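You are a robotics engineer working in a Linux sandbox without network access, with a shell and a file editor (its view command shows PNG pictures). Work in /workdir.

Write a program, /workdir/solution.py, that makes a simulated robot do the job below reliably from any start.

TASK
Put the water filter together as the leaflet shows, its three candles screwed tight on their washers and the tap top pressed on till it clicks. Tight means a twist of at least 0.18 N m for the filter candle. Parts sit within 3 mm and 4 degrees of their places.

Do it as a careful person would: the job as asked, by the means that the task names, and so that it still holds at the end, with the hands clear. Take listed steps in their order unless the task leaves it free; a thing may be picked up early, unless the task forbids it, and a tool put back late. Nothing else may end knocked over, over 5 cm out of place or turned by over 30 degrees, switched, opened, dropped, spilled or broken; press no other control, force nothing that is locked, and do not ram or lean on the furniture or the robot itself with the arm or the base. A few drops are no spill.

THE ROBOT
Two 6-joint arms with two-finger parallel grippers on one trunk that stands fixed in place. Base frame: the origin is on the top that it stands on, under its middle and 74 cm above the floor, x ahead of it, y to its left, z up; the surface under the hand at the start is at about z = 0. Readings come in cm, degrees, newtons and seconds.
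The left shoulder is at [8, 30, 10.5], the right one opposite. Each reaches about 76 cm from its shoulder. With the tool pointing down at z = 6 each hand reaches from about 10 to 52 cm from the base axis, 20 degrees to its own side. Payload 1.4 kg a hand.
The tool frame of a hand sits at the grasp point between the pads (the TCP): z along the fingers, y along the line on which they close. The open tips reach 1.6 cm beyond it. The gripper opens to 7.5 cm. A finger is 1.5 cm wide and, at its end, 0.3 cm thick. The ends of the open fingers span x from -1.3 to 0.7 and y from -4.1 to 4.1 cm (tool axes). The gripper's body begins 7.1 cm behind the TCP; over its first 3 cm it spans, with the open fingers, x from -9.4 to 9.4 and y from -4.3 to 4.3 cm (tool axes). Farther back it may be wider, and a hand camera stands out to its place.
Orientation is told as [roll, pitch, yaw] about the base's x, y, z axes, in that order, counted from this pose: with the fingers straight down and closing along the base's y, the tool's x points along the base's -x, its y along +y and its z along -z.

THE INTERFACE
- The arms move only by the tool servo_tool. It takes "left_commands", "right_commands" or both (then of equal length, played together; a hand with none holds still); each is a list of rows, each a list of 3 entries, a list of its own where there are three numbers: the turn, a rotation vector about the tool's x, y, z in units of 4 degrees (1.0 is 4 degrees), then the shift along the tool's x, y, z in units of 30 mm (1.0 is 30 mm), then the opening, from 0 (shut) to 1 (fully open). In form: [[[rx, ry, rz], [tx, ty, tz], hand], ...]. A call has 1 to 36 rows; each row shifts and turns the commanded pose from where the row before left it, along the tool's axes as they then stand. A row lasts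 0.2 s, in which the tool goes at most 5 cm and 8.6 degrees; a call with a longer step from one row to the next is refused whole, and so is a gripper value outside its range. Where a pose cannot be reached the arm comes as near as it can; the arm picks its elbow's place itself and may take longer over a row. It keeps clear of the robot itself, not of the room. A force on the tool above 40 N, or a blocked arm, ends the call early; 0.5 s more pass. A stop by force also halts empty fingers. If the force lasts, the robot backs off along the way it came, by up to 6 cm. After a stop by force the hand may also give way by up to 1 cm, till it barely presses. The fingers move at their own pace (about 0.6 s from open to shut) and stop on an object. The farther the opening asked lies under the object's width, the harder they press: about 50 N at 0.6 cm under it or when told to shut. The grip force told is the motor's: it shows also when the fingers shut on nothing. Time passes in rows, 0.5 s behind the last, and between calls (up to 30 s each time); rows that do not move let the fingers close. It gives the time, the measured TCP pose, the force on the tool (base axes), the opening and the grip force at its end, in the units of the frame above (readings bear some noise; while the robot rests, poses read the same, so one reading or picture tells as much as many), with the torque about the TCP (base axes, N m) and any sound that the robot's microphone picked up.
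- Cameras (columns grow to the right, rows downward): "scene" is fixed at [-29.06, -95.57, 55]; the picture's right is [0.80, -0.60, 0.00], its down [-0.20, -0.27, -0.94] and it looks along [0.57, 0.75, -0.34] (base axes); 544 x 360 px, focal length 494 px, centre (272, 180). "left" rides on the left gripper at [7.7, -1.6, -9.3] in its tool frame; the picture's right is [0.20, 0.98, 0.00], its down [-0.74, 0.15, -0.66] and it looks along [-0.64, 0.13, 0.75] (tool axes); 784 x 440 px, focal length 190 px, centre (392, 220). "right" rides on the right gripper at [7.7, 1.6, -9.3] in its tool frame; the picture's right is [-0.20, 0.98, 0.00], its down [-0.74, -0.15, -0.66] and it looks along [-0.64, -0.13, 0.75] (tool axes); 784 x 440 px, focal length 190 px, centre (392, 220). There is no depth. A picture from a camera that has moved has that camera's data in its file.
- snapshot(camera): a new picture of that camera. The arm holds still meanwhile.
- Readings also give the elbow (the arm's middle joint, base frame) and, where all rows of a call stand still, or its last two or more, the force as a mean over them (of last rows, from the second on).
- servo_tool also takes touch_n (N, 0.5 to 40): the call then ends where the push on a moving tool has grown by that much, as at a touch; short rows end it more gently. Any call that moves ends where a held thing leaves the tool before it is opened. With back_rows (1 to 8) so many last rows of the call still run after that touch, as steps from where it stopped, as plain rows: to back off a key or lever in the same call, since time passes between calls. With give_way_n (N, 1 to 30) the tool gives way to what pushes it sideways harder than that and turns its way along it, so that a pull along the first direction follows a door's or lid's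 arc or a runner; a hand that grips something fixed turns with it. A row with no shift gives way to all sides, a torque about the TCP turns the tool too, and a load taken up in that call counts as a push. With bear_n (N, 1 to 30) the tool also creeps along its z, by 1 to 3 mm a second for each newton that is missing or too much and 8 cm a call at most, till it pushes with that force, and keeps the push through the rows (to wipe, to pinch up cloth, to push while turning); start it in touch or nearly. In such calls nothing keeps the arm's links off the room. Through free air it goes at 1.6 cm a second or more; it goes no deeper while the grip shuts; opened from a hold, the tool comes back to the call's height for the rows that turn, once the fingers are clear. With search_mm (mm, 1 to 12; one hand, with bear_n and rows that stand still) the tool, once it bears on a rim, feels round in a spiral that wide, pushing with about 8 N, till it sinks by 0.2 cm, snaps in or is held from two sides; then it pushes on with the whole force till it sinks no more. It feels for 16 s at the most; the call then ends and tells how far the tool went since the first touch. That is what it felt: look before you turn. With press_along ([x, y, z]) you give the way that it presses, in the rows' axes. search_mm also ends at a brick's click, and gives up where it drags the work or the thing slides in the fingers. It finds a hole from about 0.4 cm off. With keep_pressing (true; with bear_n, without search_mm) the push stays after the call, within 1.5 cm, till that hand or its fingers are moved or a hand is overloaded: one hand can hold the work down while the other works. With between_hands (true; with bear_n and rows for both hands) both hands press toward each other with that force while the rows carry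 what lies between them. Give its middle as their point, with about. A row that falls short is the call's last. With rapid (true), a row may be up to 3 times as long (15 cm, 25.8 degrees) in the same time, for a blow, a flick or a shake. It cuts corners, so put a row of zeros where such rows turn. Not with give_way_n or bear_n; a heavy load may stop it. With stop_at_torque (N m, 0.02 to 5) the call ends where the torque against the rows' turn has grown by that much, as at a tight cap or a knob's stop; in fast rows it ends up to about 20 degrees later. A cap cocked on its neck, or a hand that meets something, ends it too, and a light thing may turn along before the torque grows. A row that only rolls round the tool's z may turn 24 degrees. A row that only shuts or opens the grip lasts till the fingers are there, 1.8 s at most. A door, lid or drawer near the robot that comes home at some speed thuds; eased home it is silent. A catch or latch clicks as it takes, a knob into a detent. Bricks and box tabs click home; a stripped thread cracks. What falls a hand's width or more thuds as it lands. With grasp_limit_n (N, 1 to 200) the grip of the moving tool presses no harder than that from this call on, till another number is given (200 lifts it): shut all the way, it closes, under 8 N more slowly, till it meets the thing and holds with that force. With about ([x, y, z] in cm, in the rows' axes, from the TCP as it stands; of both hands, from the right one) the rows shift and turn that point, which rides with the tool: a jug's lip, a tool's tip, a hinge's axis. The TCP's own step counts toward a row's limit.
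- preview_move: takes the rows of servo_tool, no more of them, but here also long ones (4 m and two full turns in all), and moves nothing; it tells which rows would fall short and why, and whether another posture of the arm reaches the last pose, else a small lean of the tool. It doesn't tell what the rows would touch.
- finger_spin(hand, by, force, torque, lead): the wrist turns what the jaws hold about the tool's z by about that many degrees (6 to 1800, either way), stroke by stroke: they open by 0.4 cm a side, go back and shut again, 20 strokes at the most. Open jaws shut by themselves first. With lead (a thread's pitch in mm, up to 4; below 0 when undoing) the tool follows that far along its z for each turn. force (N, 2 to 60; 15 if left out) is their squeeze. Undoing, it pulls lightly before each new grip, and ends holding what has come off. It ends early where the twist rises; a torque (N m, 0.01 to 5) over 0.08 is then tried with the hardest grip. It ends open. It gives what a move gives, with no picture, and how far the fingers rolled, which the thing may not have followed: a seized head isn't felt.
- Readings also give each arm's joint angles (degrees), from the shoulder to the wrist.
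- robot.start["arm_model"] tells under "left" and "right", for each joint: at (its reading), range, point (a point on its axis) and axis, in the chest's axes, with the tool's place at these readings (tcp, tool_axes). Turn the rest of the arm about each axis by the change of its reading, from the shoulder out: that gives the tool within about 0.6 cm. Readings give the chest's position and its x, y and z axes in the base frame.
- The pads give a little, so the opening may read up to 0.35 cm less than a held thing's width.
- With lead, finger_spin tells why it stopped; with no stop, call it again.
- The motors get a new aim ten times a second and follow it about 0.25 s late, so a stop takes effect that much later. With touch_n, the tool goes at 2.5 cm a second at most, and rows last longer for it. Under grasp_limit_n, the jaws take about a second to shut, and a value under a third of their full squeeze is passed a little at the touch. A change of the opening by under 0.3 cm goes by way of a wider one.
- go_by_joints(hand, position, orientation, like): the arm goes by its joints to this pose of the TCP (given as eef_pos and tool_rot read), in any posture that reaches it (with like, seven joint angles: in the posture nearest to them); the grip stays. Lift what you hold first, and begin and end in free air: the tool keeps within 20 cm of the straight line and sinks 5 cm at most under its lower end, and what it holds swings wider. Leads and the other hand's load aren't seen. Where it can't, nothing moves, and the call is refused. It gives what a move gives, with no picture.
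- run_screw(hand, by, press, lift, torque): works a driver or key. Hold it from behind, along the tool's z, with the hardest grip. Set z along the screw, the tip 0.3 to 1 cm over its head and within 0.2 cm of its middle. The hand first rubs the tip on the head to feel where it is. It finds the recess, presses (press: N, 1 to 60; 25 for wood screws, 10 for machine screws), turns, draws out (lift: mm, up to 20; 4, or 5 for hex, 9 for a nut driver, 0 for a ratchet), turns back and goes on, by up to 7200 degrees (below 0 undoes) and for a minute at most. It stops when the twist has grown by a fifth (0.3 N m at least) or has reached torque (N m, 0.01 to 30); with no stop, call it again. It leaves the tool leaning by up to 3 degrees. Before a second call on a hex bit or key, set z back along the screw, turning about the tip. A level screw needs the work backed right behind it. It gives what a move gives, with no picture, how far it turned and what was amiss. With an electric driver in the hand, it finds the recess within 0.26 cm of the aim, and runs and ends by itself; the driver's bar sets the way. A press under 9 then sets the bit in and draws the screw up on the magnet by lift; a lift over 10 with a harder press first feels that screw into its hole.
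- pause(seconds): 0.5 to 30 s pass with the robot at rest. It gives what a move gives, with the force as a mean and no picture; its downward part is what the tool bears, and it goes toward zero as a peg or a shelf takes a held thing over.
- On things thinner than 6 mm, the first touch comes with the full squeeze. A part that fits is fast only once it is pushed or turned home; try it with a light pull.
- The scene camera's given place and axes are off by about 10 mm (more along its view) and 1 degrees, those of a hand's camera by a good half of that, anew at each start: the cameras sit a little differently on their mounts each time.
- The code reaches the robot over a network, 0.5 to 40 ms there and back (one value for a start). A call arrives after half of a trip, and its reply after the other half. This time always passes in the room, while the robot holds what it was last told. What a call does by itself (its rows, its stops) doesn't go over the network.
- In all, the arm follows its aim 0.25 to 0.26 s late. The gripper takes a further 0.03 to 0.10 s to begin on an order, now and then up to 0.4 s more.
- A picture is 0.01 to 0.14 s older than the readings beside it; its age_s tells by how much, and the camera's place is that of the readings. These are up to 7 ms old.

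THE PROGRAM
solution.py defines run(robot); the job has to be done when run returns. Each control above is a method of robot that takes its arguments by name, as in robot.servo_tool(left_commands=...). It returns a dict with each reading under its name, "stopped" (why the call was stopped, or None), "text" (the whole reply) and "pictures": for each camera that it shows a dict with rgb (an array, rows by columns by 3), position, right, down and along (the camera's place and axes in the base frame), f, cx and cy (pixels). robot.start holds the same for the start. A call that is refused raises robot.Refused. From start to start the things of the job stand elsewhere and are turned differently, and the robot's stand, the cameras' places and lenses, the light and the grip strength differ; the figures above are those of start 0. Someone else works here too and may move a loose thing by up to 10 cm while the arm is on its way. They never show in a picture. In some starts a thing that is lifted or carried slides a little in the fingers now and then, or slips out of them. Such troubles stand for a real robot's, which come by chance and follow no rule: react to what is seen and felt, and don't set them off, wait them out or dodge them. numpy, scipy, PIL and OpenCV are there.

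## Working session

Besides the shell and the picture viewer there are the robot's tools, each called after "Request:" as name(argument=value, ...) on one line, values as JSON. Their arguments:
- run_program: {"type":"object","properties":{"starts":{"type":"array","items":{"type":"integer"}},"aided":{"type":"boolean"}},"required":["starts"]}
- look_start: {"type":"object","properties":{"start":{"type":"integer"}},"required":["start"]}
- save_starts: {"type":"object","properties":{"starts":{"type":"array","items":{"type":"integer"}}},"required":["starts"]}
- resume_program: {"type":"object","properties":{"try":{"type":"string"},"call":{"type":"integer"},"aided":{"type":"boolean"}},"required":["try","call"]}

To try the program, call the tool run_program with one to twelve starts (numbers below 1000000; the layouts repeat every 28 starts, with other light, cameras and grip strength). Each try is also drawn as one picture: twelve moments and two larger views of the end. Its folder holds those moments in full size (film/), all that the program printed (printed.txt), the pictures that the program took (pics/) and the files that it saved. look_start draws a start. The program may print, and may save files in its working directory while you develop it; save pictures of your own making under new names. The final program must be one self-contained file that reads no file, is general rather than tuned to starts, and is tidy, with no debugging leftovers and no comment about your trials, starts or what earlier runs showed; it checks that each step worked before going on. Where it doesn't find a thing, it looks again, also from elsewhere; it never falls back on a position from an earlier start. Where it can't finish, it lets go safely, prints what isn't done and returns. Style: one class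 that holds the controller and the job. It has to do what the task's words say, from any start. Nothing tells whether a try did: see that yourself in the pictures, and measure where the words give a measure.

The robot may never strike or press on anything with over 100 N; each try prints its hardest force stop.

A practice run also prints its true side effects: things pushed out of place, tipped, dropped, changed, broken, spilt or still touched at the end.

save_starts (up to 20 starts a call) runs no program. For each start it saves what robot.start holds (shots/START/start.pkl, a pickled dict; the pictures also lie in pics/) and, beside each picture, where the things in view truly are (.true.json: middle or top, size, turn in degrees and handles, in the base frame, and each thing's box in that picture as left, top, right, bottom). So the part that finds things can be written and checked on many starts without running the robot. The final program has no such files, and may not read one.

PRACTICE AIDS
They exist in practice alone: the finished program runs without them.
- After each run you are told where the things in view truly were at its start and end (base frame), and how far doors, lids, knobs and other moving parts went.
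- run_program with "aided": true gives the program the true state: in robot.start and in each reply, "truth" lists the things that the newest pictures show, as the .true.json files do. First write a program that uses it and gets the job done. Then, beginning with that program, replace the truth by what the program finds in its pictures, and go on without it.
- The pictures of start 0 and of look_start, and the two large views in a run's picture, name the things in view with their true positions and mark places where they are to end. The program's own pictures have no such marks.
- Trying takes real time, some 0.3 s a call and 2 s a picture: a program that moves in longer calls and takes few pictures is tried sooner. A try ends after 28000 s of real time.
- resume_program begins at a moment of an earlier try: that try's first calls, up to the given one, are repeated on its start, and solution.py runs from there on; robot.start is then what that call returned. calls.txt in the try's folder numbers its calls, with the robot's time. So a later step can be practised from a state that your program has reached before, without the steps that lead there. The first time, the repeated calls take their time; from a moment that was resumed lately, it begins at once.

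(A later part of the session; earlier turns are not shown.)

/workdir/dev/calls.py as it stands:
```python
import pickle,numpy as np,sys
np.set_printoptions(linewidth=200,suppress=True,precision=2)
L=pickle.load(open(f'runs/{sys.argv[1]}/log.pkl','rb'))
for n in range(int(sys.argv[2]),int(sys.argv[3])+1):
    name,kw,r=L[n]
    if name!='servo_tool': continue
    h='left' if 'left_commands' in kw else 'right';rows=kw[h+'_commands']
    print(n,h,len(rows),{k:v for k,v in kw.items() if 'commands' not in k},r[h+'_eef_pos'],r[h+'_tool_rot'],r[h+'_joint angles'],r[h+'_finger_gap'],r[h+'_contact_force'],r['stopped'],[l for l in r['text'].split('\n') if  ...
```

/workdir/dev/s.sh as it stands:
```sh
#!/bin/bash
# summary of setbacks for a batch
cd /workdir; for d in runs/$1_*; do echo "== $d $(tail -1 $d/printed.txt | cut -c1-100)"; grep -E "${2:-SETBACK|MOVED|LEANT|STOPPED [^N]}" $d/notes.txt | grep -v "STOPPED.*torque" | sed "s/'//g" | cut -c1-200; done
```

Request:
run_program(starts=[610,611,612,613,614,615,616,617,618,619,620,621], aided=true)

```text
start 610: the program ran to its end; ended at 922 s after 603 calls; force stops 0; side effects: none; picture: runs/038_start610/film.png
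truly, at the start (base frame, cm): water filter base middle [36.0, 12.5, 8.8], turned -91.0 degrees; tap seal middle [26.3, -1.8, 1.3], turned 72.0 degrees; candle deck middle [27.6, 39.6, 2.1], turned -179.0 degrees; sealing washer middle [19.3, -7.1, 0.4], turned 44.0 degrees; sealing washer middle [6.8, 5.6, 0.4], turned -175.0 degrees; sealing washer middle [17.1, 2.5, 0.4], turned -27.0 degrees; upper tank middle [49.0, 35.1, 5.6], turned 104.0 degrees; filter lid middle [25.5, -20.5, 1.4], turned -90.0 degrees; strainer cup middle [42.1, -7.5, 1.4], turned -38.0 degrees; filler cap middle [41.4, -19.7, 1.5], turned -102.0 degrees; tap top middle [9.8, -13.0, 1.6], turned 39.0 degrees; filter candle middle [15.0, 24.5, 4.2], turned -66.0 degrees; filter candle middle [57.2, 18.8, 4.2], turned 139.0 degrees; filter candle middle [15.8, 10.5, 4.2], turned -16.0 degrees; idli mould middle [41.5, -37.3, 2.1], turned -110.0 degrees; idli mould middle [25.0, -38.3, 2.1], turned -55.0 degrees
truly, at the end (base frame, cm): water filter base middle [35.6, 14.5, 8.8], turned -108.0 degrees; candle deck middle [36.7, 13.3, 17.4], turned 131.0 degrees; upper tank middle [37.4, 13.9, 22.0], turned 69.0 degrees; filter lid middle [37.3, 13.8, 28.3], turned -54.0 degrees; strainer cup middle [37.3, 13.8, 29.3], turned -52.0 degrees; filler cap middle [37.4, 13.7, 31.5], turned -80.0 degrees; tap top middle [25.7, 17.7, 8.7], turned 107.0 degrees; filter candle middle [33.3, 15.2, 21.4], turned -142.0 degrees; filter candle middle [40.5, 16.7, 21.4], turned 122.0 degrees; idli mould middle [25.0, -38.3, 2.1], turned -55.0 degrees; idli mould middle [22.9, -54.0, 2.1], turned -90.0 degrees; steamer hood middle [46.0, -55.0, 8.8], turned -90.0 degrees; idli mould middle [41.5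, -37.3, 2.1], turned -110.0 degrees; post knob middle [18.0, -67.0, 1.1], turned -90.0 degrees
The water filter is put together.

start 611: the program ran to its end; ended at 642 s after 428 calls; force stops 0; side effects: none; picture: runs/038_start611/film.png
truly, at the start (base frame, cm): water filter base middle [39.7, 15.0, 8.8], turned -90.0 degrees; tap seal middle [54.6, 5.5, 1.3], turned 156.0 degrees; candle deck middle [32.9, 44.5, 2.1], turned -90.0 degrees; sealing washer middle [17.2, 3.9, 0.4], turned 138.0 degrees; sealing washer middle [19.9, 19.2, 0.4], turned 51.0 degrees; sealing washer middle [30.0, -2.2, 0.4], turned -5.0 degrees; upper tank middle [53.6, 37.5, 5.6], turned -97.0 degrees; filter lid middle [31.8, -15.4, 1.4], turned -90.0 degrees; strainer cup middle [50.2, -3.2, 1.4], turned -90.0 degrees; filler cap middle [50.5, -14.4, 1.5], turned -93.0 degrees; tap top middle [11.7, -13.0, 1.6], turned 151.0 degrees; filter candle middle [14.7, 41.3, 4.2], turned 88.0 degrees; filter candle middle [32.2, 30.3, 4.2], turned 161.0 degrees; filter candle middle [60.6, 23.3, 4.2], turned -109.0 degrees; idli mould middle [46.5, -32.3, 2.1], turned -110.0 degrees; idli mould middle [30.0, -33.3, 2.1], turned -55.0 degrees
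truly, at the end (base frame, cm): water filter base middle [39.0, 15.7, 8.8], turned -97.0 degrees; candle deck middle [41.7, 15.3, 17.4], turned -98.0 degrees; upper tank middle [53.6, 37.5, 5.6], turned -97.0 degrees; filter lid middle [31.8, -15.4, 1.4], turned -90.0 degrees; strainer cup middle [50.2, -3.2, 1.4], turned -90.0 degrees; filler cap middle [50.5, -14.4, 1.5], turned -93.0 degrees; tap top middle [28.7, 17.0, 8.7], turned -126.0 degrees; idli mould middle [30.0, -33.3, 2.1], turned -55.0 degrees; post knob middle [23.0, -62.0, 1.1], turned -90.0 degrees; steamer hood middle [51.0, -50.0, 8.8], turned -90.0 degrees; steamer dish middle [37.5, -66.0, 7.9], turned -90.0 degrees; idli mould middle [46.5, -32.3, 2.1], turned -110.0 degrees; peg block middle [23.2, -71.0, 0.8], turned -90.0 degrees
Not fitted: candle, tank, lid, strainer, cap (no free path for the left hand).

start 612: the program ran to its end; ended at 876 s after 560 calls; force stops 0; side effects: none; picture: runs/038_start612/film.png
truly, at the start (base frame, cm): water filter base middle [35.5, 4.2, 8.8], turned -96.0 degrees; tap seal middle [53.0, -22.4, 1.3], turned -109.0 degrees; candle deck middle [31.9, 35.2, 2.1], turned 94.0 degrees; sealing washer middle [17.1, -2.6, 0.4], turned 98.0 degrees; sealing washer middle [33.4, 20.8, 0.4], turned 166.0 degrees; upper tank middle [54.5, 30.3, 5.6], turned 27.0 degrees; filter lid middle [30.5, -25.5, 1.4], turned -90.0 degrees; strainer cup middle [45.3, -13.1, 1.4], turned -103.0 degrees; filler cap middle [44.2, -24.4, 1.5], turned -1.0 degrees; tap top middle [56.2, 12.1, 1.6], turned 81.0 degrees; filter candle middle [18.2, -18.8, 4.2], turned 4.0 degrees; filter candle middle [14.9, 16.5, 4.2], turned 123.0 degrees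; filter candle middle [13.7, 8.4, 4.2], turned 76.0 degrees; idli mould middle [46.5, -42.3, 2.1], turned -110.0 degrees; idli mould middle [30.0, -43.3, 2.1], turned -55.0 degrees; water filter leaflet middle [67.1, -14.5, 13.3], turned -89.0 degrees
truly, at the end (base frame, cm): water filter base middle [35.6, 5.1, 8.8], turned -105.0 degrees; candle deck middle [37.2, 5.4, 17.4], turned 14.0 degrees; upper tank middle [37.5, 4.6, 22.0], turned -15.0 degrees; filter lid middle [37.5, 4.5, 28.3], turned -64.0 degrees; strainer cup middle [37.5, 4.4, 29.3], turned -84.0 degrees; filler cap middle [37.5, 4.4, 31.5], turned 40.0 degrees; tap top middle [25.6, 7.8, 8.7], turned 72.0 degrees; filter candle middle [38.4, 0.5, 21.4], turned 21.0 degrees; filter candle middle [40.4, 7.5, 21.4], turned 70.0 degrees; filter candle middle [33.3, 5.7, 21.4], turned 122.0 degrees; idli mould middle [30.0, -43.3, 2.1], turned -55.0 degrees; idli mould middle [27.9, -59.0, 2.1], turned -90.0 degrees; idli mould middle [46.5, -42.3, 2.1], turned -110.0 degrees; steamer hood middle [51.0, -60.0, 8.8], turned -90.0 degrees
The water filter is put together.

start 613: the program ran to its end; ended at 990 s after 630 calls; force stops 0; side effects: none; picture: runs/038_start613/film.png
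truly, at the start (base frame, cm): water filter base middle [41.6, 5.8, 8.8], turned -94.0 degrees; tap seal middle [59.2, 10.4, 1.3], turned -77.0 degrees; candle deck middle [24.0, 37.2, 2.1], turned -168.0 degrees; sealing washer middle [6.2, -11.3, 0.4], turned -155.0 degrees; sealing washer middle [24.8, -2.6, 0.4], turned 51.0 degrees; sealing washer middle [17.0, -12.5, 0.4], turned -64.0 degrees; upper tank middle [59.8, 31.1, 5.6], turned -128.0 degrees; filter lid middle [30.5, -25.5, 1.4], turned -90.0 degrees; strainer cup middle [35.9, -11.3, 1.4], turned -92.0 degrees; filler cap middle [49.1, -23.9, 1.5], turned -91.0 degrees; tap top middle [22.7, -10.2, 1.6], turned -96.0 degrees; filter candle middle [15.9, 21.1, 4.2], turned -129.0 degrees; filter candle middle [33.5, 20.6, 4.2], turned 107.0 degrees; filter candle middle [22.7, 6.4, 4.2], turned -83.0 degrees; idli mould middle [46.5, -42.3, 2.1], turned -110.0 degrees; idli mould middle [30.0, -43.3, 2.1], turned -55.0 degrees
truly, at the end (base frame, cm): water filter base middle [40.9, 6.9, 8.8], turned -108.0 degrees; candle deck middle [42.5, 7.2, 17.4], turned 12.0 degrees; upper tank middle [42.7, 6.3, 22.0], turned -161.0 degrees; filter lid middle [42.8, 6.3, 28.3], turned -56.0 degrees; strainer cup middle [42.8, 6.3, 29.3], turned -71.0 degrees; filler cap middle [42.7, 6.2, 31.5], turned -23.0 degrees; tap top middle [31.0, 10.1, 8.7], turned -72.0 degrees; filter candle middle [38.7, 7.7, 21.4], turned 175.0 degrees; filter candle middle [43.5, 2.2, 21.4], turned 60.0 degrees; filter candle middle [45.8, 9.2, 21.4], turned -83.0 degrees; idli mould middle [30.0, -43.3, 2.1], turned -55.0 degrees; idli mould middle [27.9, -59.0, 2.1], turned -90.0 degrees; idli mould middle [46.5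, -42.3, 2.1], turned -110.0 degrees; steamer hood middle [51.0, -60.0, 8.8], turned -90.0 degrees
The water filter is put together.

start 614: the program ran to its end; ended at 886 s after 562 calls; force stops 0; side effects: none; picture: runs/038_start614/film.png
truly, at the start (base frame, cm): water filter base middle [40.4, 14.7, 8.8], turned -88.0 degrees; tap seal middle [25.2, 29.8, 1.3], turned -170.0 degrees; candle deck middle [31.3, 45.4, 2.1], turned -92.0 degrees; sealing washer middle [19.7, 1.2, 0.4], turned -141.0 degrees; sealing washer middle [17.5, 10.0, 0.4], turned -56.0 degrees; sealing washer middle [18.3, 19.3, 0.4], turned -92.0 degrees; upper tank middle [55.2, 42.8, 5.6], turned 146.0 degrees; filter lid middle [31.8, -14.9, 1.4], turned -93.0 degrees; strainer cup middle [46.8, -1.6, 1.4], turned 83.0 degrees; filler cap middle [48.4, -13.5, 1.5], turned -81.0 degrees; tap top middle [13.0, -7.0, 1.6], turned -9.0 degrees; filter candle middle [16.6, 27.5, 4.2], turned 33.0 degrees; filter candle middle [37.1, 29.6, 4.2], turned -107.0 degrees; filter candle middle [6.9, 6.7, 4.2], turned -175.0 degrees; idli mould middle [46.5, -32.3, 2.1], turned -110.0 degrees; idli mould middle [30.0, -33.3, 2.1], turned -55.0 degrees
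truly, at the end (base frame, cm): water filter base middle [39.9, 15.9, 8.8], turned -99.0 degrees; candle deck middle [42.5, 15.5, 17.4], turned -100.0 degrees; upper tank middle [41.7, 15.7, 22.0], turned 101.0 degrees; filter lid middle [41.7, 15.7, 28.3], turned -61.0 degrees; strainer cup middle [41.7, 15.7, 29.3], turned 63.0 degrees; filler cap middle [41.8, 15.7, 31.5], turned -64.0 degrees; filter candle middle [37.5, 16.3, 21.4], turned -60.0 degrees; filter candle middle [43.1, 11.7, 21.4], turned -149.0 degrees; filter candle middle [44.3, 18.9, 21.4], turned -80.0 degrees; idli mould middle [30.0, -33.3, 2.1], turned -55.0 degrees; steamer hood middle [51.0, -50.0, 8.8], turned -90.0 degrees; steamer dish middle [37.5, -66.0, 7.9], turned -90.0 degrees
The water filter is put together.

start 615: the program ran to its end; ended at 996 s after 611 calls; force stops 0; side effects: none; picture: runs/038_start615/film.png
truly, at the start (base frame, cm): water filter base middle [39.7, 5.0, 8.8], turned -90.0 degrees; tap seal middle [54.8, -27.9, 1.3], turned 21.0 degrees; candle deck middle [31.3, 33.9, 2.1], turned -83.0 degrees; sealing washer middle [13.4, 18.8, 0.4], turned 50.0 degrees; sealing washer middle [21.3, 15.8, 0.4], turned 134.0 degrees; sealing washer middle [30.5, -8.4, 0.4], turned -122.0 degrees; upper tank middle [56.3, 29.7, 5.6], turned 150.0 degrees; filter lid middle [30.5, -25.5, 1.4], turned -90.0 degrees; strainer cup middle [42.5, -10.6, 1.4], turned -109.0 degrees; filler cap middle [45.9, -23.4, 1.5], turned 72.0 degrees; tap top middle [20.5, -3.7, 1.6], turned -168.0 degrees; filter candle middle [23.0, 4.4, 4.2], turned 78.0 degrees; filter candle middle [18.7, -10.9, 4.2], turned 176.0 degrees; filter candle middle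 [35.2, 19.2, 4.2], turned 117.0 degrees; idli mould middle [46.5, -42.3, 2.1], turned -110.0 degrees; idli mould middle [30.0, -43.3, 2.1], turned -55.0 degrees
truly, at the end (base frame, cm): water filter base middle [39.2, 5.8, 8.8], turned -99.0 degrees; candle deck middle [41.8, 5.4, 17.4], turned -99.0 degrees; upper tank middle [41.0, 5.6, 22.0], turned 112.0 degrees; filter lid middle [41.0, 5.5, 28.3], turned -65.0 degrees; strainer cup middle [41.0, 5.5, 29.3], turned -119.0 degrees; filler cap middle [41.0, 5.5, 31.5], turned 111.0 degrees; tap top middle [28.9, 7.4, 8.7], turned -153.0 degrees; filter candle middle [42.4, 1.6, 21.4], turned 78.0 degrees; filter candle middle [43.6, 8.8, 21.4], turned -164.0 degrees; filter candle middle [36.8, 6.2, 21.4], turned 112.0 degrees; idli mould middle [30.0, -43.3, 2.1], turned -55.0 degrees; idli mould middle [27.9, -59.0, 2.1], turned -90.0 degrees; idli mould middle [46.5, -42.3, 2.1], turned -110.0 degrees; steamer hood middle [51.0, -60.0, 8.8], turned -90.0 degrees; post knob middle [23.0, -72.0, 1.1], turned -90.0 degrees
The water filter is put together.

start 616: the program ran to its end; ended at 882 s after 561 calls; force stops 0; side effects: none; picture: runs/038_start616/film.png
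truly, at the start (base frame, cm): water filter base middle [39.7, 5.0, 8.8], turned -90.0 degrees; tap seal middle [14.9, 20.3, 1.3], turned -97.0 degrees; candle deck middle [33.4, 37.1, 2.1], turned 26.0 degrees; sealing washer middle [31.2, -11.0, 0.4], turned 179.0 degrees; sealing washer middle [11.5, 5.6, 0.4], turned 3.0 degrees; sealing washer middle [15.1, -2.4, 0.4], turned -176.0 degrees; upper tank middle [58.7, 30.9, 5.6], turned -97.0 degrees; filter lid middle [30.5, -25.5, 1.4], turned -90.0 degrees; strainer cup middle [47.4, -11.7, 1.4], turned 20.0 degrees; filler cap middle [46.6, -24.1, 1.5], turned -148.0 degrees; tap top middle [20.7, -4.2, 1.6], turned 163.0 degrees; filter candle middle [26.1, 19.4, 4.2], turned -81.0 degrees; filter candle middle [21.0, 8.3, 4.2], turned -37.0 degrees; filter candle middle [12.6, -11.6, 4.2], turned 104.0 degrees; idli mould middle [46.5, -42.3, 2.1], turned -110.0 degrees; idli mould middle [30.0, -43.3, 2.1], turned -55.0 degrees
truly, at the end (base frame, cm): water filter base middle [40.5, 12.2, 8.8], turned -103.0 degrees; candle deck middle [42.0, 12.6, 17.4], turned 17.0 degrees; sealing washer middle [38.2, 12.8, 16.8], turned 23.0 degrees; upper tank middle [42.3, 11.7, 22.0], turned -117.0 degrees; filter lid middle [42.3, 11.7, 28.3], turned -52.0 degrees; strainer cup middle [42.3, 11.6, 29.3], turned 27.0 degrees; filler cap middle [42.3, 11.6, 31.5], turned -77.0 degrees; tap top middle [30.4, 14.4, 8.7], turned -155.0 degrees; filter candle middle [38.2, 12.7, 21.4], turned -128.0 degrees; filter candle middle [45.2, 14.8, 21.4], turned -39.0 degrees; filter candle middle [43.5, 7.7, 21.4], turned 139.0 degrees; idli mould middle [30.0, -43.3, 2.1], turned -55.0 degrees; idli mould middle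 [27.9, -59.0, 2.1], turned -90.0 degrees; idli mould middle [46.5, -42.3, 2.1], turned -110.0 degrees; steamer hood middle [51.0, -60.0, 8.8], turned -90.0 degrees
The water filter is put together.

start 617: the program ran to its end; ended at 1056 s after 660 calls; force stops 0; side effects: none; picture: runs/038_start617/film.png
truly, at the start (base frame, cm): water filter base middle [36.8, 40.2, 8.8], turned -87.0 degrees; tap seal middle [19.7, 51.1, 1.3], turned 103.0 degrees; candle deck middle [31.7, 70.6, 2.1], turned -82.0 degrees; sealing washer middle [17.6, 22.4, 0.4], turned 89.0 degrees; sealing washer middle [35.4, 55.9, 0.4], turned -24.0 degrees; sealing washer middle [18.1, 38.3, 0.4], turned -37.0 degrees; upper tank middle [59.3, 60.7, 5.6], turned -94.0 degrees; filter lid middle [21.6, 9.6, 1.4], turned -90.0 degrees; strainer cup middle [40.2, 19.4, 1.4], turned 16.0 degrees; filler cap middle [42.5, 7.9, 1.5], turned 91.0 degrees; tap top middle [17.2, 32.0, 1.6], turned 13.0 degrees; filter candle middle [8.0, 60.9, 4.2], turned -34.0 degrees; filter candle middle [24.8, 23.4, 4.2], turned 168.0 degrees; filter candle middle [5.1, 45.1, 4.2], turned 18.0 degrees; idli mould middle [22.9, -24.0, 2.1], turned -90.0 degrees; steamer dish middle [32.5, -41.0, 7.9], turned -90.0 degrees
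truly, at the end (base frame, cm): water filter base middle [34.8, 41.8, 8.8], turned -107.0 degrees; candle deck middle [37.4, 41.0, 17.4], turned -107.0 degrees; upper tank middle [36.6, 41.4, 22.0], turned -105.0 degrees; filter lid middle [36.6, 41.4, 28.3], turned -4.0 degrees; strainer cup middle [36.6, 41.4, 29.3], turned 48.0 degrees; filler cap middle [36.5, 41.4, 31.5], turned 138.0 degrees; tap top middle [24.8, 44.8, 8.7], turned -58.0 degrees; filter candle middle [39.7, 44.1, 21.4], turned -125.0 degrees; filter candle middle [37.6, 37.2, 21.4], turned 147.0 degrees; filter candle middle [32.6, 42.5, 21.4], turned -108.0 degrees; steamer dish middle [32.5, -41.0, 7.9], turned -90.0 degrees; idli middle [29.0, -58.7, 1.5], turned -90.0 degrees; idli mould middle [22.9, -24.0, 2.1], turned -90.0 degrees; steamer hood middle [46.0, -25.0, 8.8], turned -90.0 degrees; idli middle [36.8, -58.7, 1.5], turned -90.0 degrees; idli middle [29.0, -66.5, 1.5], turned -90.0 degrees
The water filter is put together.

start 618: the program ran to its end; ended at 858 s after 554 calls; force stops 0; side effects: none; picture: runs/038_start618/film.png
truly, at the start (base frame, cm): water filter base middle [40.8, 13.5, 8.8], turned -90.0 degrees; tap seal middle [24.7, 16.9, 1.3], turned -59.0 degrees; candle deck middle [25.6, 45.6, 2.1], turned 52.0 degrees; sealing washer middle [24.2, 12.3, 0.4], turned -87.0 degrees; sealing washer middle [20.4, 6.1, 0.4], turned 11.0 degrees; sealing washer middle [24.4, 26.7, 0.4], turned -73.0 degrees; upper tank middle [59.9, 35.5, 5.6], turned -86.0 degrees; filter lid middle [32.1, -13.1, 1.4], turned -89.0 degrees; strainer cup middle [49.3, -2.4, 1.4], turned -85.0 degrees; filler cap middle [49.1, -13.1, 1.5], turned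 -97.0 degrees; tap top middle [41.4, -0.1, 1.6], turned -86.0 degrees; filter candle middle [13.2, 11.4, 4.2], turned 79.0 degrees; filter candle middle [33.5, 28.0, 4.2], turned -104.0 degrees; filter candle middle [12.7, -10.0, 4.2], turned -61.0 degrees; idli mould middle [46.5, -32.3, 2.1], turned -110.0 degrees; idli mould middle [30.0, -33.3, 2.1], turned -55.0 degrees
truly, at the end (base frame, cm): water filter base middle [40.3, 14.2, 8.8], turned -95.0 degrees; candle deck middle [41.7, 14.8, 17.4], turned 24.0 degrees; upper tank middle [42.1, 14.0, 22.0], turned -108.0 degrees; filter lid middle [42.2, 14.0, 28.3], turned -60.0 degrees; strainer cup middle [42.2, 13.9, 29.3], turned -116.0 degrees; filler cap middle [42.2, 13.9, 31.5], turned -93.0 degrees; tap top middle [29.9, 15.1, 8.7], turned -129.0 degrees; filter candle middle [43.8, 10.2, 21.4], turned -153.0 degrees; filter candle middle [44.5, 17.4, 21.4], turned -15.0 degrees; idli mould middle [30.0, -33.3, 2.1], turned -55.0 degrees; post knob middle [23.0, -62.0, 1.1], turned -90.0 degrees; steamer hood middle [51.0, -50.0, 8.8], turned -90.0 degrees; idli mould middle [46.5, -32.3, 2.1], turned -110.0 degrees; steamer dish middle [37.5, -66.0, 7.9], turned -90.0 degrees; peg block middle [23.2, -71.0, 0.8], turned -90.0 degrees
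The water filter is put together.

start 619: the program ran to its end; ended at 144 s after 57 calls; force stops 0; side effects: none; picture: runs/038_start619/film.png
truly, at the start (base frame, cm): water filter base middle [39.1, 12.3, 8.8], turned -88.0 degrees; tap seal middle [18.5, 5.9, 1.3], turned 77.0 degrees; candle deck middle [29.5, 44.6, 2.1], turned -114.0 degrees; sealing washer middle [19.9, 17.1, 0.4], turned -174.0 degrees; sealing washer middle [30.1, -13.9, 0.4], turned -74.0 degrees; sealing washer middle [31.2, -4.8, 0.4], turned -76.0 degrees; upper tank middle [60.8, 35.2, 5.6], turned 74.0 degrees; filter lid middle [18.0, -12.9, 1.4], turned 90.0 degrees; strainer cup middle [49.1, -4.2, 1.4], turned -11.0 degrees; filler cap middle [50.8, -16.7, 1.5], turned -82.0 degrees; tap top middle [13.0, 1.1, 1.6], turned 110.0 degrees; filter candle middle [11.6, 14.9, 4.2], turned -104.0 degrees; filter candle middle [31.3, 26.9, 4.2], turned -102.0 degrees; filter candle middle [19.0, 25.4, 4.2], turned -122.0 degrees; idli mould middle [46.5, -32.3, 2.1], turned -110.0 degrees; idli mould middle [30.0, -33.3, 2.1], turned -55.0 degrees
truly, at the end (base frame, cm): water filter base middle [28.5, 7.8, 8.8], turned -75.0 degrees; tap seal middle [18.5, 5.9, 1.3], turned 77.0 degrees; candle deck middle [29.5, 44.6, 2.1], turned -114.0 degrees; sealing washer middle [19.9, 17.1, 0.4], turned -174.0 degrees; sealing washer middle [30.1, -13.9, 0.4], turned -74.0 degrees; sealing washer middle [31.2, -4.8, 0.4], turned -76.0 degrees; upper tank middle [60.8, 35.2, 5.6], turned 74.0 degrees; filter lid middle [18.0, -12.9, 1.4], turned 90.0 degrees; strainer cup middle [49.1, -4.2, 1.4], turned -11.0 degrees; filler cap middle [50.8, -16.7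, 1.5], turned -82.0 degrees; tap top middle [13.0, 1.1, 1.6], turned 110.0 degrees; filter candle middle [11.6, 14.9, 4.2], turned -104.0 degrees; filter candle middle [31.3, 26.9, 4.2], turned -102.0 degrees; filter candle middle [19.0, 25.4, 4.2], turned -122.0 degrees; idli mould middle [27.9, -49.0, 2.1], turned -90.0 degrees; idli mould middle [30.0, -33.3, 2.1], turned -55.0 degrees
Not fitted: seal, tap top, deck, washer, washer, washer, candle, candle, candle, tank, lid, strainer, cap (no hand can take the seal to its place).

start 620: the program ran to its end; ended at 909 s after 561 calls; force stops 0; side effects: none; picture: runs/038_start620/film.png
truly, at the start (base frame, cm): water filter base middle [39.7, 25.0, 8.8], turned -90.0 degrees; tap seal middle [30.5, 9.9, 1.3], turned 160.0 degrees; candle deck middle [37.4, 56.2, 2.1], turned -91.0 degrees; sealing washer middle [27.9, 38.8, 0.4], turned 52.0 degrees; sealing washer middle [24.9, 9.5, 0.4], turned -76.0 degrees; sealing washer middle [20.8, 18.5, 0.4], turned -124.0 degrees; upper tank middle [64.3, 42.8, 5.6], turned 68.0 degrees; filter lid middle [30.8, -4.7, 1.4], turned -89.0 degrees; strainer cup middle [47.8, 6.9, 1.4], turned -115.0 degrees; filler cap middle [47.1, -6.7, 1.5], turned -108.0 degrees; tap top middle [14.5, 23.3, 1.6], turned 125.0 degrees; filter candle middle [16.5, 6.1, 4.2], turned 138.0 degrees; filter candle middle [38.3, 42.4, 4.2], turned -21.0 degrees; filter candle middle [13.4, 48.3, 4.2], turned -111.0 degrees; idli mould middle [46.5, -22.3, 2.1], turned -110.0 degrees; steamer hood middle [51.0, -40.0, 8.8], turned -90.0 degrees
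truly, at the end (base frame, cm): water filter base middle [39.4, 25.8, 8.8], turned -97.0 degrees; candle deck middle [42.1, 25.4, 17.4], turned -97.0 degrees; sealing washer middle [42.8, 21.7, 16.8], turned -26.0 degrees; upper tank middle [41.3, 25.5, 22.0], turned 54.0 degrees; filter lid middle [41.3, 25.5, 28.3], turned -35.0 degrees; strainer cup middle [41.3, 25.5, 29.3], turned -99.0 degrees; filler cap middle [41.2, 25.5, 31.5], turned -76.0 degrees; filter candle middle [43.7, 28.9, 21.4], turned 176.0 degrees; filter candle middle [42.8, 21.7, 21.4], turned -77.0 degrees; filter candle middle [37.0, 26.1, 21.4], turned 128.0 degrees; peg block middle [23.2, -61.0, 0.8], turned -90.0 degrees; steamer hood middle [51.0, -40.0, 8.8], turned -90.0 degrees; steamer dish middle [37.5, -56.0, 7.9], turned -90.0 degrees; idli mould middle [30.0, -23.3, 2.1], turned -55.0 degrees
The water filter is put together.

start 621: the program ran to its end; ended at 886 s after 562 calls; force stops 0; side effects: none; picture: runs/038_start621/film.png
truly, at the start (base frame, cm): water filter base middle [37.8, 4.8, 8.8], turned -89.0 degrees; tap seal middle [34.4, -10.9, 1.3], turned 87.0 degrees; candle deck middle [32.3, 35.5, 2.1], turned -88.0 degrees; sealing washer middle [14.3, 13.7, 0.4], turned -107.0 degrees; sealing washer middle [24.0, -10.9, 0.4], turned 160.0 degrees; sealing washer middle [18.9, 4.1, 0.4], turned 158.0 degrees; upper tank middle [55.3, 27.3, 5.6], turned -44.0 degrees; filter lid middle [30.5, -25.5, 1.4], turned -90.0 degrees; strainer cup middle [43.0, -10.8, 1.4], turned 174.0 degrees; filler cap middle [46.3, -23.5, 1.5], turned 126.0 degrees; tap top middle [9.9, -0.2, 1.6], turned -7.0 degrees; filter candle middle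 [36.5, 20.0, 4.2], turned -7.0 degrees; filter candle middle [16.3, -3.6, 4.2], turned -4.0 degrees; filter candle middle [17.0, 25.0, 4.2], turned 87.0 degrees; idli mould middle [46.5, -42.3, 2.1], turned -110.0 degrees; idli mould middle [30.0, -43.3, 2.1], turned -55.0 degrees
truly, at the end (base frame, cm): water filter base middle [38.0, 5.7, 8.8], turned -97.0 degrees; candle deck middle [40.7, 5.4, 17.4], turned -97.0 degrees; upper tank middle [40.0, 5.5, 22.0], turned -83.0 degrees; filter lid middle [39.9, 5.5, 28.3], turned -66.0 degrees; strainer cup middle [39.9, 5.5, 29.3], turned 139.0 degrees; filler cap middle [39.9, 5.4, 31.5], turned 163.0 degrees; tap top middle [27.7, 7.0, 8.7], turned 46.0 degrees; filter candle middle [42.4, 8.9, 21.4], turned 20.0 degrees; filter candle middle [35.7, 6.1, 21.4], turned 10.0 degrees; idli mould middle [30.0, -43.3, 2.1], turned -55.0 degrees; idli mould middle [27.9, -59.0, 2.1], turned -90.0 degrees; idli mould middle [46.5, -42.3, 2.1], turned -110.0 degrees; steamer hood middle [51.0, -60.0, 8.8], turned -90.0 degrees; post knob middle [23.0, -72.0, 1.1], turned -90.0 degrees
The water filter is put together.
```

```bash
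cd /workdir; dev/s.sh 038 | cut -c1-170
```

```text
== runs/038_start610 The water filter is put together.
== runs/038_start611 Not fitted: candle, tank, lid, strainer, cap (no free path for the left hand).
282 SETBACK the candle has slipped out of the fingers [place, fetch, pick, settle, slide, play]
297 servo_tool HEARD None STOPPED stopped in row 1 (left hand): the held thing left the tool; the commanded pose is now the measured one
297 SETBACK the candle has slipped out of the fingers [place, set_down, hover, come_near, go, play]
409 SETBACK no free path for the left hand [place, fetch, pick, come_near, go]
411 SETBACK no free path for the left hand [place, fetch, pick, come_near, go]
413 SETBACK no free path for the left hand [place, fetch, pick, come_near, go]
415 SETBACK no free path for the left hand [place, fetch, pick, come_near, go]
417 SETBACK no free path for the left hand [place, fetch, pick, come_near, go]
419 SETBACK no free path for the left hand [place, fetch, pick, come_near, go]
421 SETBACK no free path for the left hand [place, fetch, pick, come_near, go]
423 SETBACK no free path for the left hand [place, fetch, pick, come_near, go]
425 SETBACK no free path for the left hand [place, fetch, pick, come_near, go]
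427 SETBACK no free path for the left hand [place, fetch, pick, come_near, go]
== runs/038_start612 The water filter is put together.
== runs/038_start613 The water filter is put together.
58 SETBACK the seal does not go in [place, insert]
== runs/038_start614 The water filter is put together.
90 SETBACK the washer is not where it was [place, fetch, pick, come_near, confirm]
== runs/038_start615 The water filter is put together.
47 MOVED tap top [20.5, -3.7, 1.6] [13.5, 2.8, 1.6] -168.0 -172.0 0 ([20.97, -2.93, 6.77], [21.22, -42.73, 35.47])
48 SETBACK the tap top is not where it was [place, fetch, pick, come_near, confirm]
148 SETBACK the right hand did not arrive (out of reach) [place, fetch, pick, come_near, go]
189 SETBACK the washer does not go in [place, insert]
== runs/038_start616 The water filter is put together.
5 MOVED water filter base [39.7, 5.0, 8.8] [41.1, 10.7, 8.8] -90.0 -88.0 0 ([12.4, 5.34, 25.22], [39.92, -29.67, 23.6])
== runs/038_start617 The water filter is put together.
21 MOVED tap seal [19.7, 51.1, 1.3] [22.7, 41.8, 0.7] 103.0 -155.0 90 ([21.11, 49.8, 5.53], [21.45, -42.92, 35.44])
22 SETBACK the seal is not where it was [place, fetch, pick, come_near, confirm]
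556 SETBACK the tank does not go in [place, insert]
558 SETBACK no free path for the left hand [recover, set_down, hover, come_near, go]
569 SETBACK the tank needs another grip [place]
== runs/038_start618 The water filter is put together.
== runs/038_start619 Not fitted: seal, tap top, deck, washer, washer, washer, candle, candle, candle, tank, lid, strainer
19 MOVED water filter base [39.1, 12.3, 8.8] [29.0, 7.4, 8.8] -88.0 -79.0 0 ([21.81, 9.92, 17.29], [21.3, -42.68, 35.45])
20 SETBACK the left hand did not arrive (None) [place, fetch, pick, come_near, go]
24 SETBACK no hand can take the seal to its place [place, fetch]
28 SETBACK no hand can take the seal to its place [place, fetch]
32 SETBACK no hand can take the seal to its place [place, fetch]
36 SETBACK no hand can take the seal to its place [place, fetch]
40 SETBACK no hand can take the seal to its place [place, fetch]
44 SETBACK no hand can take the seal to its place [place, fetch]
48 SETBACK no hand can take the seal to its place [place, fetch]
52 SETBACK no hand can take the seal to its place [place, fetch]
56 SETBACK no hand can take the seal to its place [place, fetch]
== runs/038_start620 The water filter is put together.
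== runs/038_start621 The water filter is put together.
92 SETBACK the washer is not where it was [place, fetch, pick, come_near, confirm]
```

```bash
cd /workdir; grep -v "^checkpoint" runs/038_start611/notes.txt | tail -60 | cut -c1-220
```

```text
373 swing -70 0.04 [-3.2, -0.3, 0.1] (-178.0, 17.3, 0) (-92.0, 0)
375 swing 40 -0.02 [-2.0, 2.1, -1.5] (-178.0, 17.3, 0) (-92.0, 0)
376 look left deck n26 sh0.92 col1.00 sur2 ok; candle n108 sh0.87 col0.99 sur1 ok; candle n98 sh0.75 col0.95 sur0 ok
376 stroke 880.0 [2.18 3.66 2.03]
379 swing 10 0.06 [1.0, -0.2, 1.1] (153.0, 17.3, 0) (-92.0, 0)
380 swing -20 0.04 [0.3, 0.6, 0.7] (123.0, 17.3, 0) (-92.0, 0)
381 swing -50 0.05 [-1.3, -0.7, 0.0] (93.0, 17.3, 0) (-92.0, 0)
382 swing -70 0.11 [-2.0, -0.5, 0.2] (72.0, 17.3, 0) (-92.0, 0)
384 swing 40 -0.01 [-1.6, 1.0, -2.0] (73.0, 17.3, 0) (-92.0, 0)
385 look left deck n28 sh0.98 col1.00 sur1 ok; candle n111 sh0.86 col1.00 sur0 ok; candle n98 sh0.75 col0.95 sur1 ok
385 stroke 990.0 [2.18 3.66 1.97]
388 swing 10 0.03 [-0.9, -0.7, 2.8] (43.0, 17.2, 0) (-92.0, 0)
389 swing -20 0.02 [-2.3, -0.9, -0.1] (13.0, 17.3, 0) (-92.0, 0)
390 swing -50 0.02 [-3.3, 0.3, 0.8] (-18.0, 17.2, 0) (-92.0, 0)
391 servo_tool HEARD None STOPPED stopped in row 3 (left hand): the torque grew by the amount asked; the commanded pose is now the measured one
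391 swing -68 -0.04 [0.2, 0.1, 0.3] (-35.0, 17.2, 0) (-91.0, 0)
392 swing -71 0.23 [-1.9, -0.7, 0.4] (-37.0, 17.2, 1) (-92.0, 1)
394 swing 40 -0.03 [-1.8, 2.1, -1.6] (-37.0, 17.2, 0) (-92.0, 0)
395 look left deck n27 sh0.98 col1.00 sur1 ok; candle n109 sh0.86 col0.99 sur1 ok; candle n106 sh0.75 col0.95 sur1 ok
395 stroke 1100.625498953414 [2.19 3.67 1.9 ]
398 servo_tool HEARD None STOPPED stopped in row 2 (left hand): the torque grew by the amount asked; the commanded pose is now the measured one
398 swing 39 -0.2 [-0.8, 2.2, 0.2] (-39.0, 17.2, 0) (-90.0, 0)
399 swing 36 0.61 [0.9, -5.0, 5.4] (-40.0, 17.2, 0) (-91.0, 0)
400 swing 33 0.31 [-1.1, -1.4, 0.7] (-43.0, 17.2, 0) (-93.0, 0)
401 swing 30 0.37 [-1.8, -2.1, 1.5] (-45.0, 17.2, 0) (-95.0, 0)
402 swing 27 0.44 [-1.2, -1.7, 2.6] (-48.0, 17.2, 0) (-98.0, 0)
405 look left deck n22 sh0.90 col0.97 sur3 ok; candle n91 sh0.84 col0.99 sur1 ok; candle n98 sh0.85 col0.95 sur1 ok
405 stroke 1114.0739988995026 [2.18 3.67 1.91]
407 look left 
409 look left washer n14 sh1.00 col0.98 sur1 ok; washer n10 sh0.89 col0.35 sur0 BAD
409 STEP candle t 619.9 cpu 54
409 plan candle [62.1 24.7  2.3] left -0.44 side tilt 22 yaw 0 None
409 SETBACK no free path for the left hand ['place', 'fetch', 'pick', 'come_near', 'go']
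411 look left washer n8 sh1.00 col0.38 sur0 BAD
411 plan candle [62.1 24.7  2.3] left -0.44 side tilt 22 yaw 0 None
411 SETBACK no free path for the left hand ['place', 'fetch', 'pick', 'come_near', 'go']
413 look left 
413 plan candle [62.1 24.7  2.3] left -0.44 side tilt 22 yaw 0 None
413 SETBACK no free path for the left hand ['place', 'fetch', 'pick', 'come_near', 'go']
415 look left 
415 plan candle [62.1 24.7  2.3] left -0.44 side tilt 22 yaw 0 None
415 SETBACK no free path for the left hand ['place', 'fetch', 'pick', 'come_near', 'go']
417 look left 
417 plan candle [62.1 24.7  2.3] left -0.44 side tilt 22 yaw 0 None
417 SETBACK no free path for the left hand ['place', 'fetch', 'pick', 'come_near', 'go']
419 look left 
419 plan candle [62.1 24.7  2.3] left -0.44 side tilt 22 yaw 0 None
419 SETBACK no free path for the left hand ['place', 'fetch', 'pick', 'come_near', 'go']
421 look left 
421 plan candle [62.1 24.7  2.3] left -0.44 side tilt 22 yaw 0 None
421 SETBACK no free path for the left hand ['place', 'fetch', 'pick', 'come_near', 'go']
423 look left 
423 plan candle [62.1 24.7  2.3] left -0.44 side tilt 22 yaw 0 None
423 SETBACK no free path for the left hand ['place', 'fetch', 'pick', 'come_near', 'go']
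425 look left 
425 plan candle [62.1 24.7  2.3] left -0.44 side tilt 22 yaw 0 None
425 SETBACK no free path for the left hand ['place', 'fetch', 'pick', 'come_near', 'go']
427 look left 
427 plan candle [62.1 24.7  2.3] left -0.44 side tilt 22 yaw 0 None
427 SETBACK no free path for the left hand ['place', 'fetch', 'pick', 'come_near', 'go']
```

```bash
cd /workdir; grep -v "^checkpoint" runs/038_start611/notes.txt | awk '$1>=272 && $1<=306' | cut -c1-220; echo; grep -v "^checkpoint" runs/038_start619/notes.txt | awk '$1>=15 && $1<=30' | cut -c1-220; python3 dev/calls.py 038_start619 19 20; ls runs/038_start619/film
```

```text
273 look left washer n10 sh1.00 col1.00 sur0 ok
275 look left candle n106 sh0.98 col0.97 sur0 ok
277 look left candle n120 sh0.84 col0.95 sur1 ok
281 shut 2.67 53.6 [-0.8, 0.4, 0.2] tip 7.27 [([60.6, 23.4, 4.2], 0)]
282 SETBACK the candle has slipped out of the fingers ['place', 'fetch', 'pick', 'settle', 'slide', 'play']
285 look left 
287 look left base n12 sh0.50 col1.00 sur0 BAD
287 STUDY candle up 0.4 next 345 1.27 dist 22 along 0.47 (0, -105.0)
289 look left candle n98 sh0.92 col0.98 sur1 ok; cap n24 sh0.86 col0.26 sur2 BAD
289 STUDY candle up 0.79 next 345 2.63 dist 19 along 0.57 (0, -105.0)
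289 plan candle [60.4 24.1 -0. ] left 1.8  tilt 36 yaw -20 
291 look left candle n106 sh0.96 col0.97 sur0 ok
293 look left candle n123 sh0.83 col0.95 sur0 ok
294 shut 2.69 53.7 [0.6, 0.6, 0.6] tip 6.99 [([60.2, 23.3, 4.2], 0)]
296 TIPPED {'name': 'filter candle', 'centre': [61.8, 23.9, 4.8], 'size': [4.8, 4.8, 8.4], 'yaw': -102.0, 'tilt': 22, 'foot_top_z': [-0.3, 10.0]}
296 MISHAP candle left n105 sh0.40 col0.77 sur11 BAD -> n117 sh0.90 col0.98 sur8 ok [ 0.34 -0.02 -1.45] [-0.2 -2.6  0. ]
296 look left candle n117 sh0.90 col0.98 sur8 ok
297 servo_tool HEARD None STOPPED stopped in row 1 (left hand): the held thing left the tool; the commanded pose is now the measured one
297 TIPPED {'name': 'filter candle', 'centre': [65.9, 25.1, 2.3], 'size': [4.8, 4.8, 8.4], 'yaw': -73.0, 'tilt': 91, 'foot_top_z': [-1.0, 5.7]}
297 SETBACK the candle has slipped out of the fingers ['place', 'set_down', 'hover', 'come_near', 'go', 'play']
300 look left candle n66 sh0.98 col0.93 sur3 ok
302 look left candle n97 sh0.93 col0.92 sur2 ok
302 STUDY candle 345 0.38 next 45 0.41 dist 17 along -0.39 (91, -73.0)
304 look left candle n94 sh0.93 col0.90 sur2 ok
304 STUDY candle 15 0.72 next 195 3.08 dist 16 along -0.91 (91, -73.0)
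304 plan candle [14.8 41.7  0. ] left 1.15  tilt 36 yaw -260 

16 look right 
16 STEP seal t 35.2 cpu 8
16 plan seal [18.4  6.2 -0. ] left 1.76  tilt 36 yaw -90 
19 MOVED water filter base [39.1, 12.3, 8.8] [29.0, 7.4, 8.8] -88.0 -79.0 0 ([21.81, 9.92, 17.29], [21.3, -42.68, 35.45])
20 SETBACK the left hand did not arrive (None) ['place', 'fetch', 'pick', 'come_near', 'go']
22 look left washer n16 sh0.00 col0.00 sur0 BAD; washer n16 sh0.00 col0.48 sur2 BAD
22 plan seal [18.4  6.2 -0. ] left -0.8  tilt 40 yaw -180 
24 look left strainer n14 sh0.52 col0.97 sur1 BAD; tap top n38 sh1.00 col0.94 sur1 ok; seal n16 sh1.00 col0.95 sur1 ok; candle n113 sh0.85 col0.96 sur2 ok
24 SETBACK no hand can take the seal to its place ['place', 'fetch']
26 look left 
26 plan seal [18.4  6.2 -0. ] left -0.8  tilt 40 yaw -180 
28 look left strainer n11 sh0.56 col1.00 sur0 BAD; tap top n38 sh1.00 col0.94 sur0 ok; seal n16 sh1.00 col0.94 sur0 ok; candle n105 sh0.94 col0.99 sur2 ok
28 SETBACK no hand can take the seal to its place ['place', 'fetch']
30 look left candle n99 sh0.95 col0.98 sur2 ok
30 plan seal [18.4  6.2 -0. ] left -0.8  tilt 40 yaw -180 
19 left 36 {} [21.81, 9.92, 17.29] [4.4, -37.2, -86.6] [44.0, -24.7, 0.0, 117.1, 55.6, 69.4, -35.2] 2.85 [3.4, 0.9, 1.6] None ["left joints allow a turn about the tool's z of: [80.0, -170.0]"]
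20 left 4 {} [20.85, 8.93, 17.26] [7.0, -37.5, -94.3] [47.2, -25.0, 0.0, 117.7, 54.8, 68.9, -38.5] 2.88 [3.8, 2.2, 2.7] None ["left joints allow a turn about the tool's z of: [80.0, -170.0]"]
00_0s.png
01_15s.png
02_20s.png
03_32s.png
04_44s.png
05_66s.png
06_74s.png
07_91s.png
08_101s.png
09_119s.png
10_127s.png
11_144s.png
```

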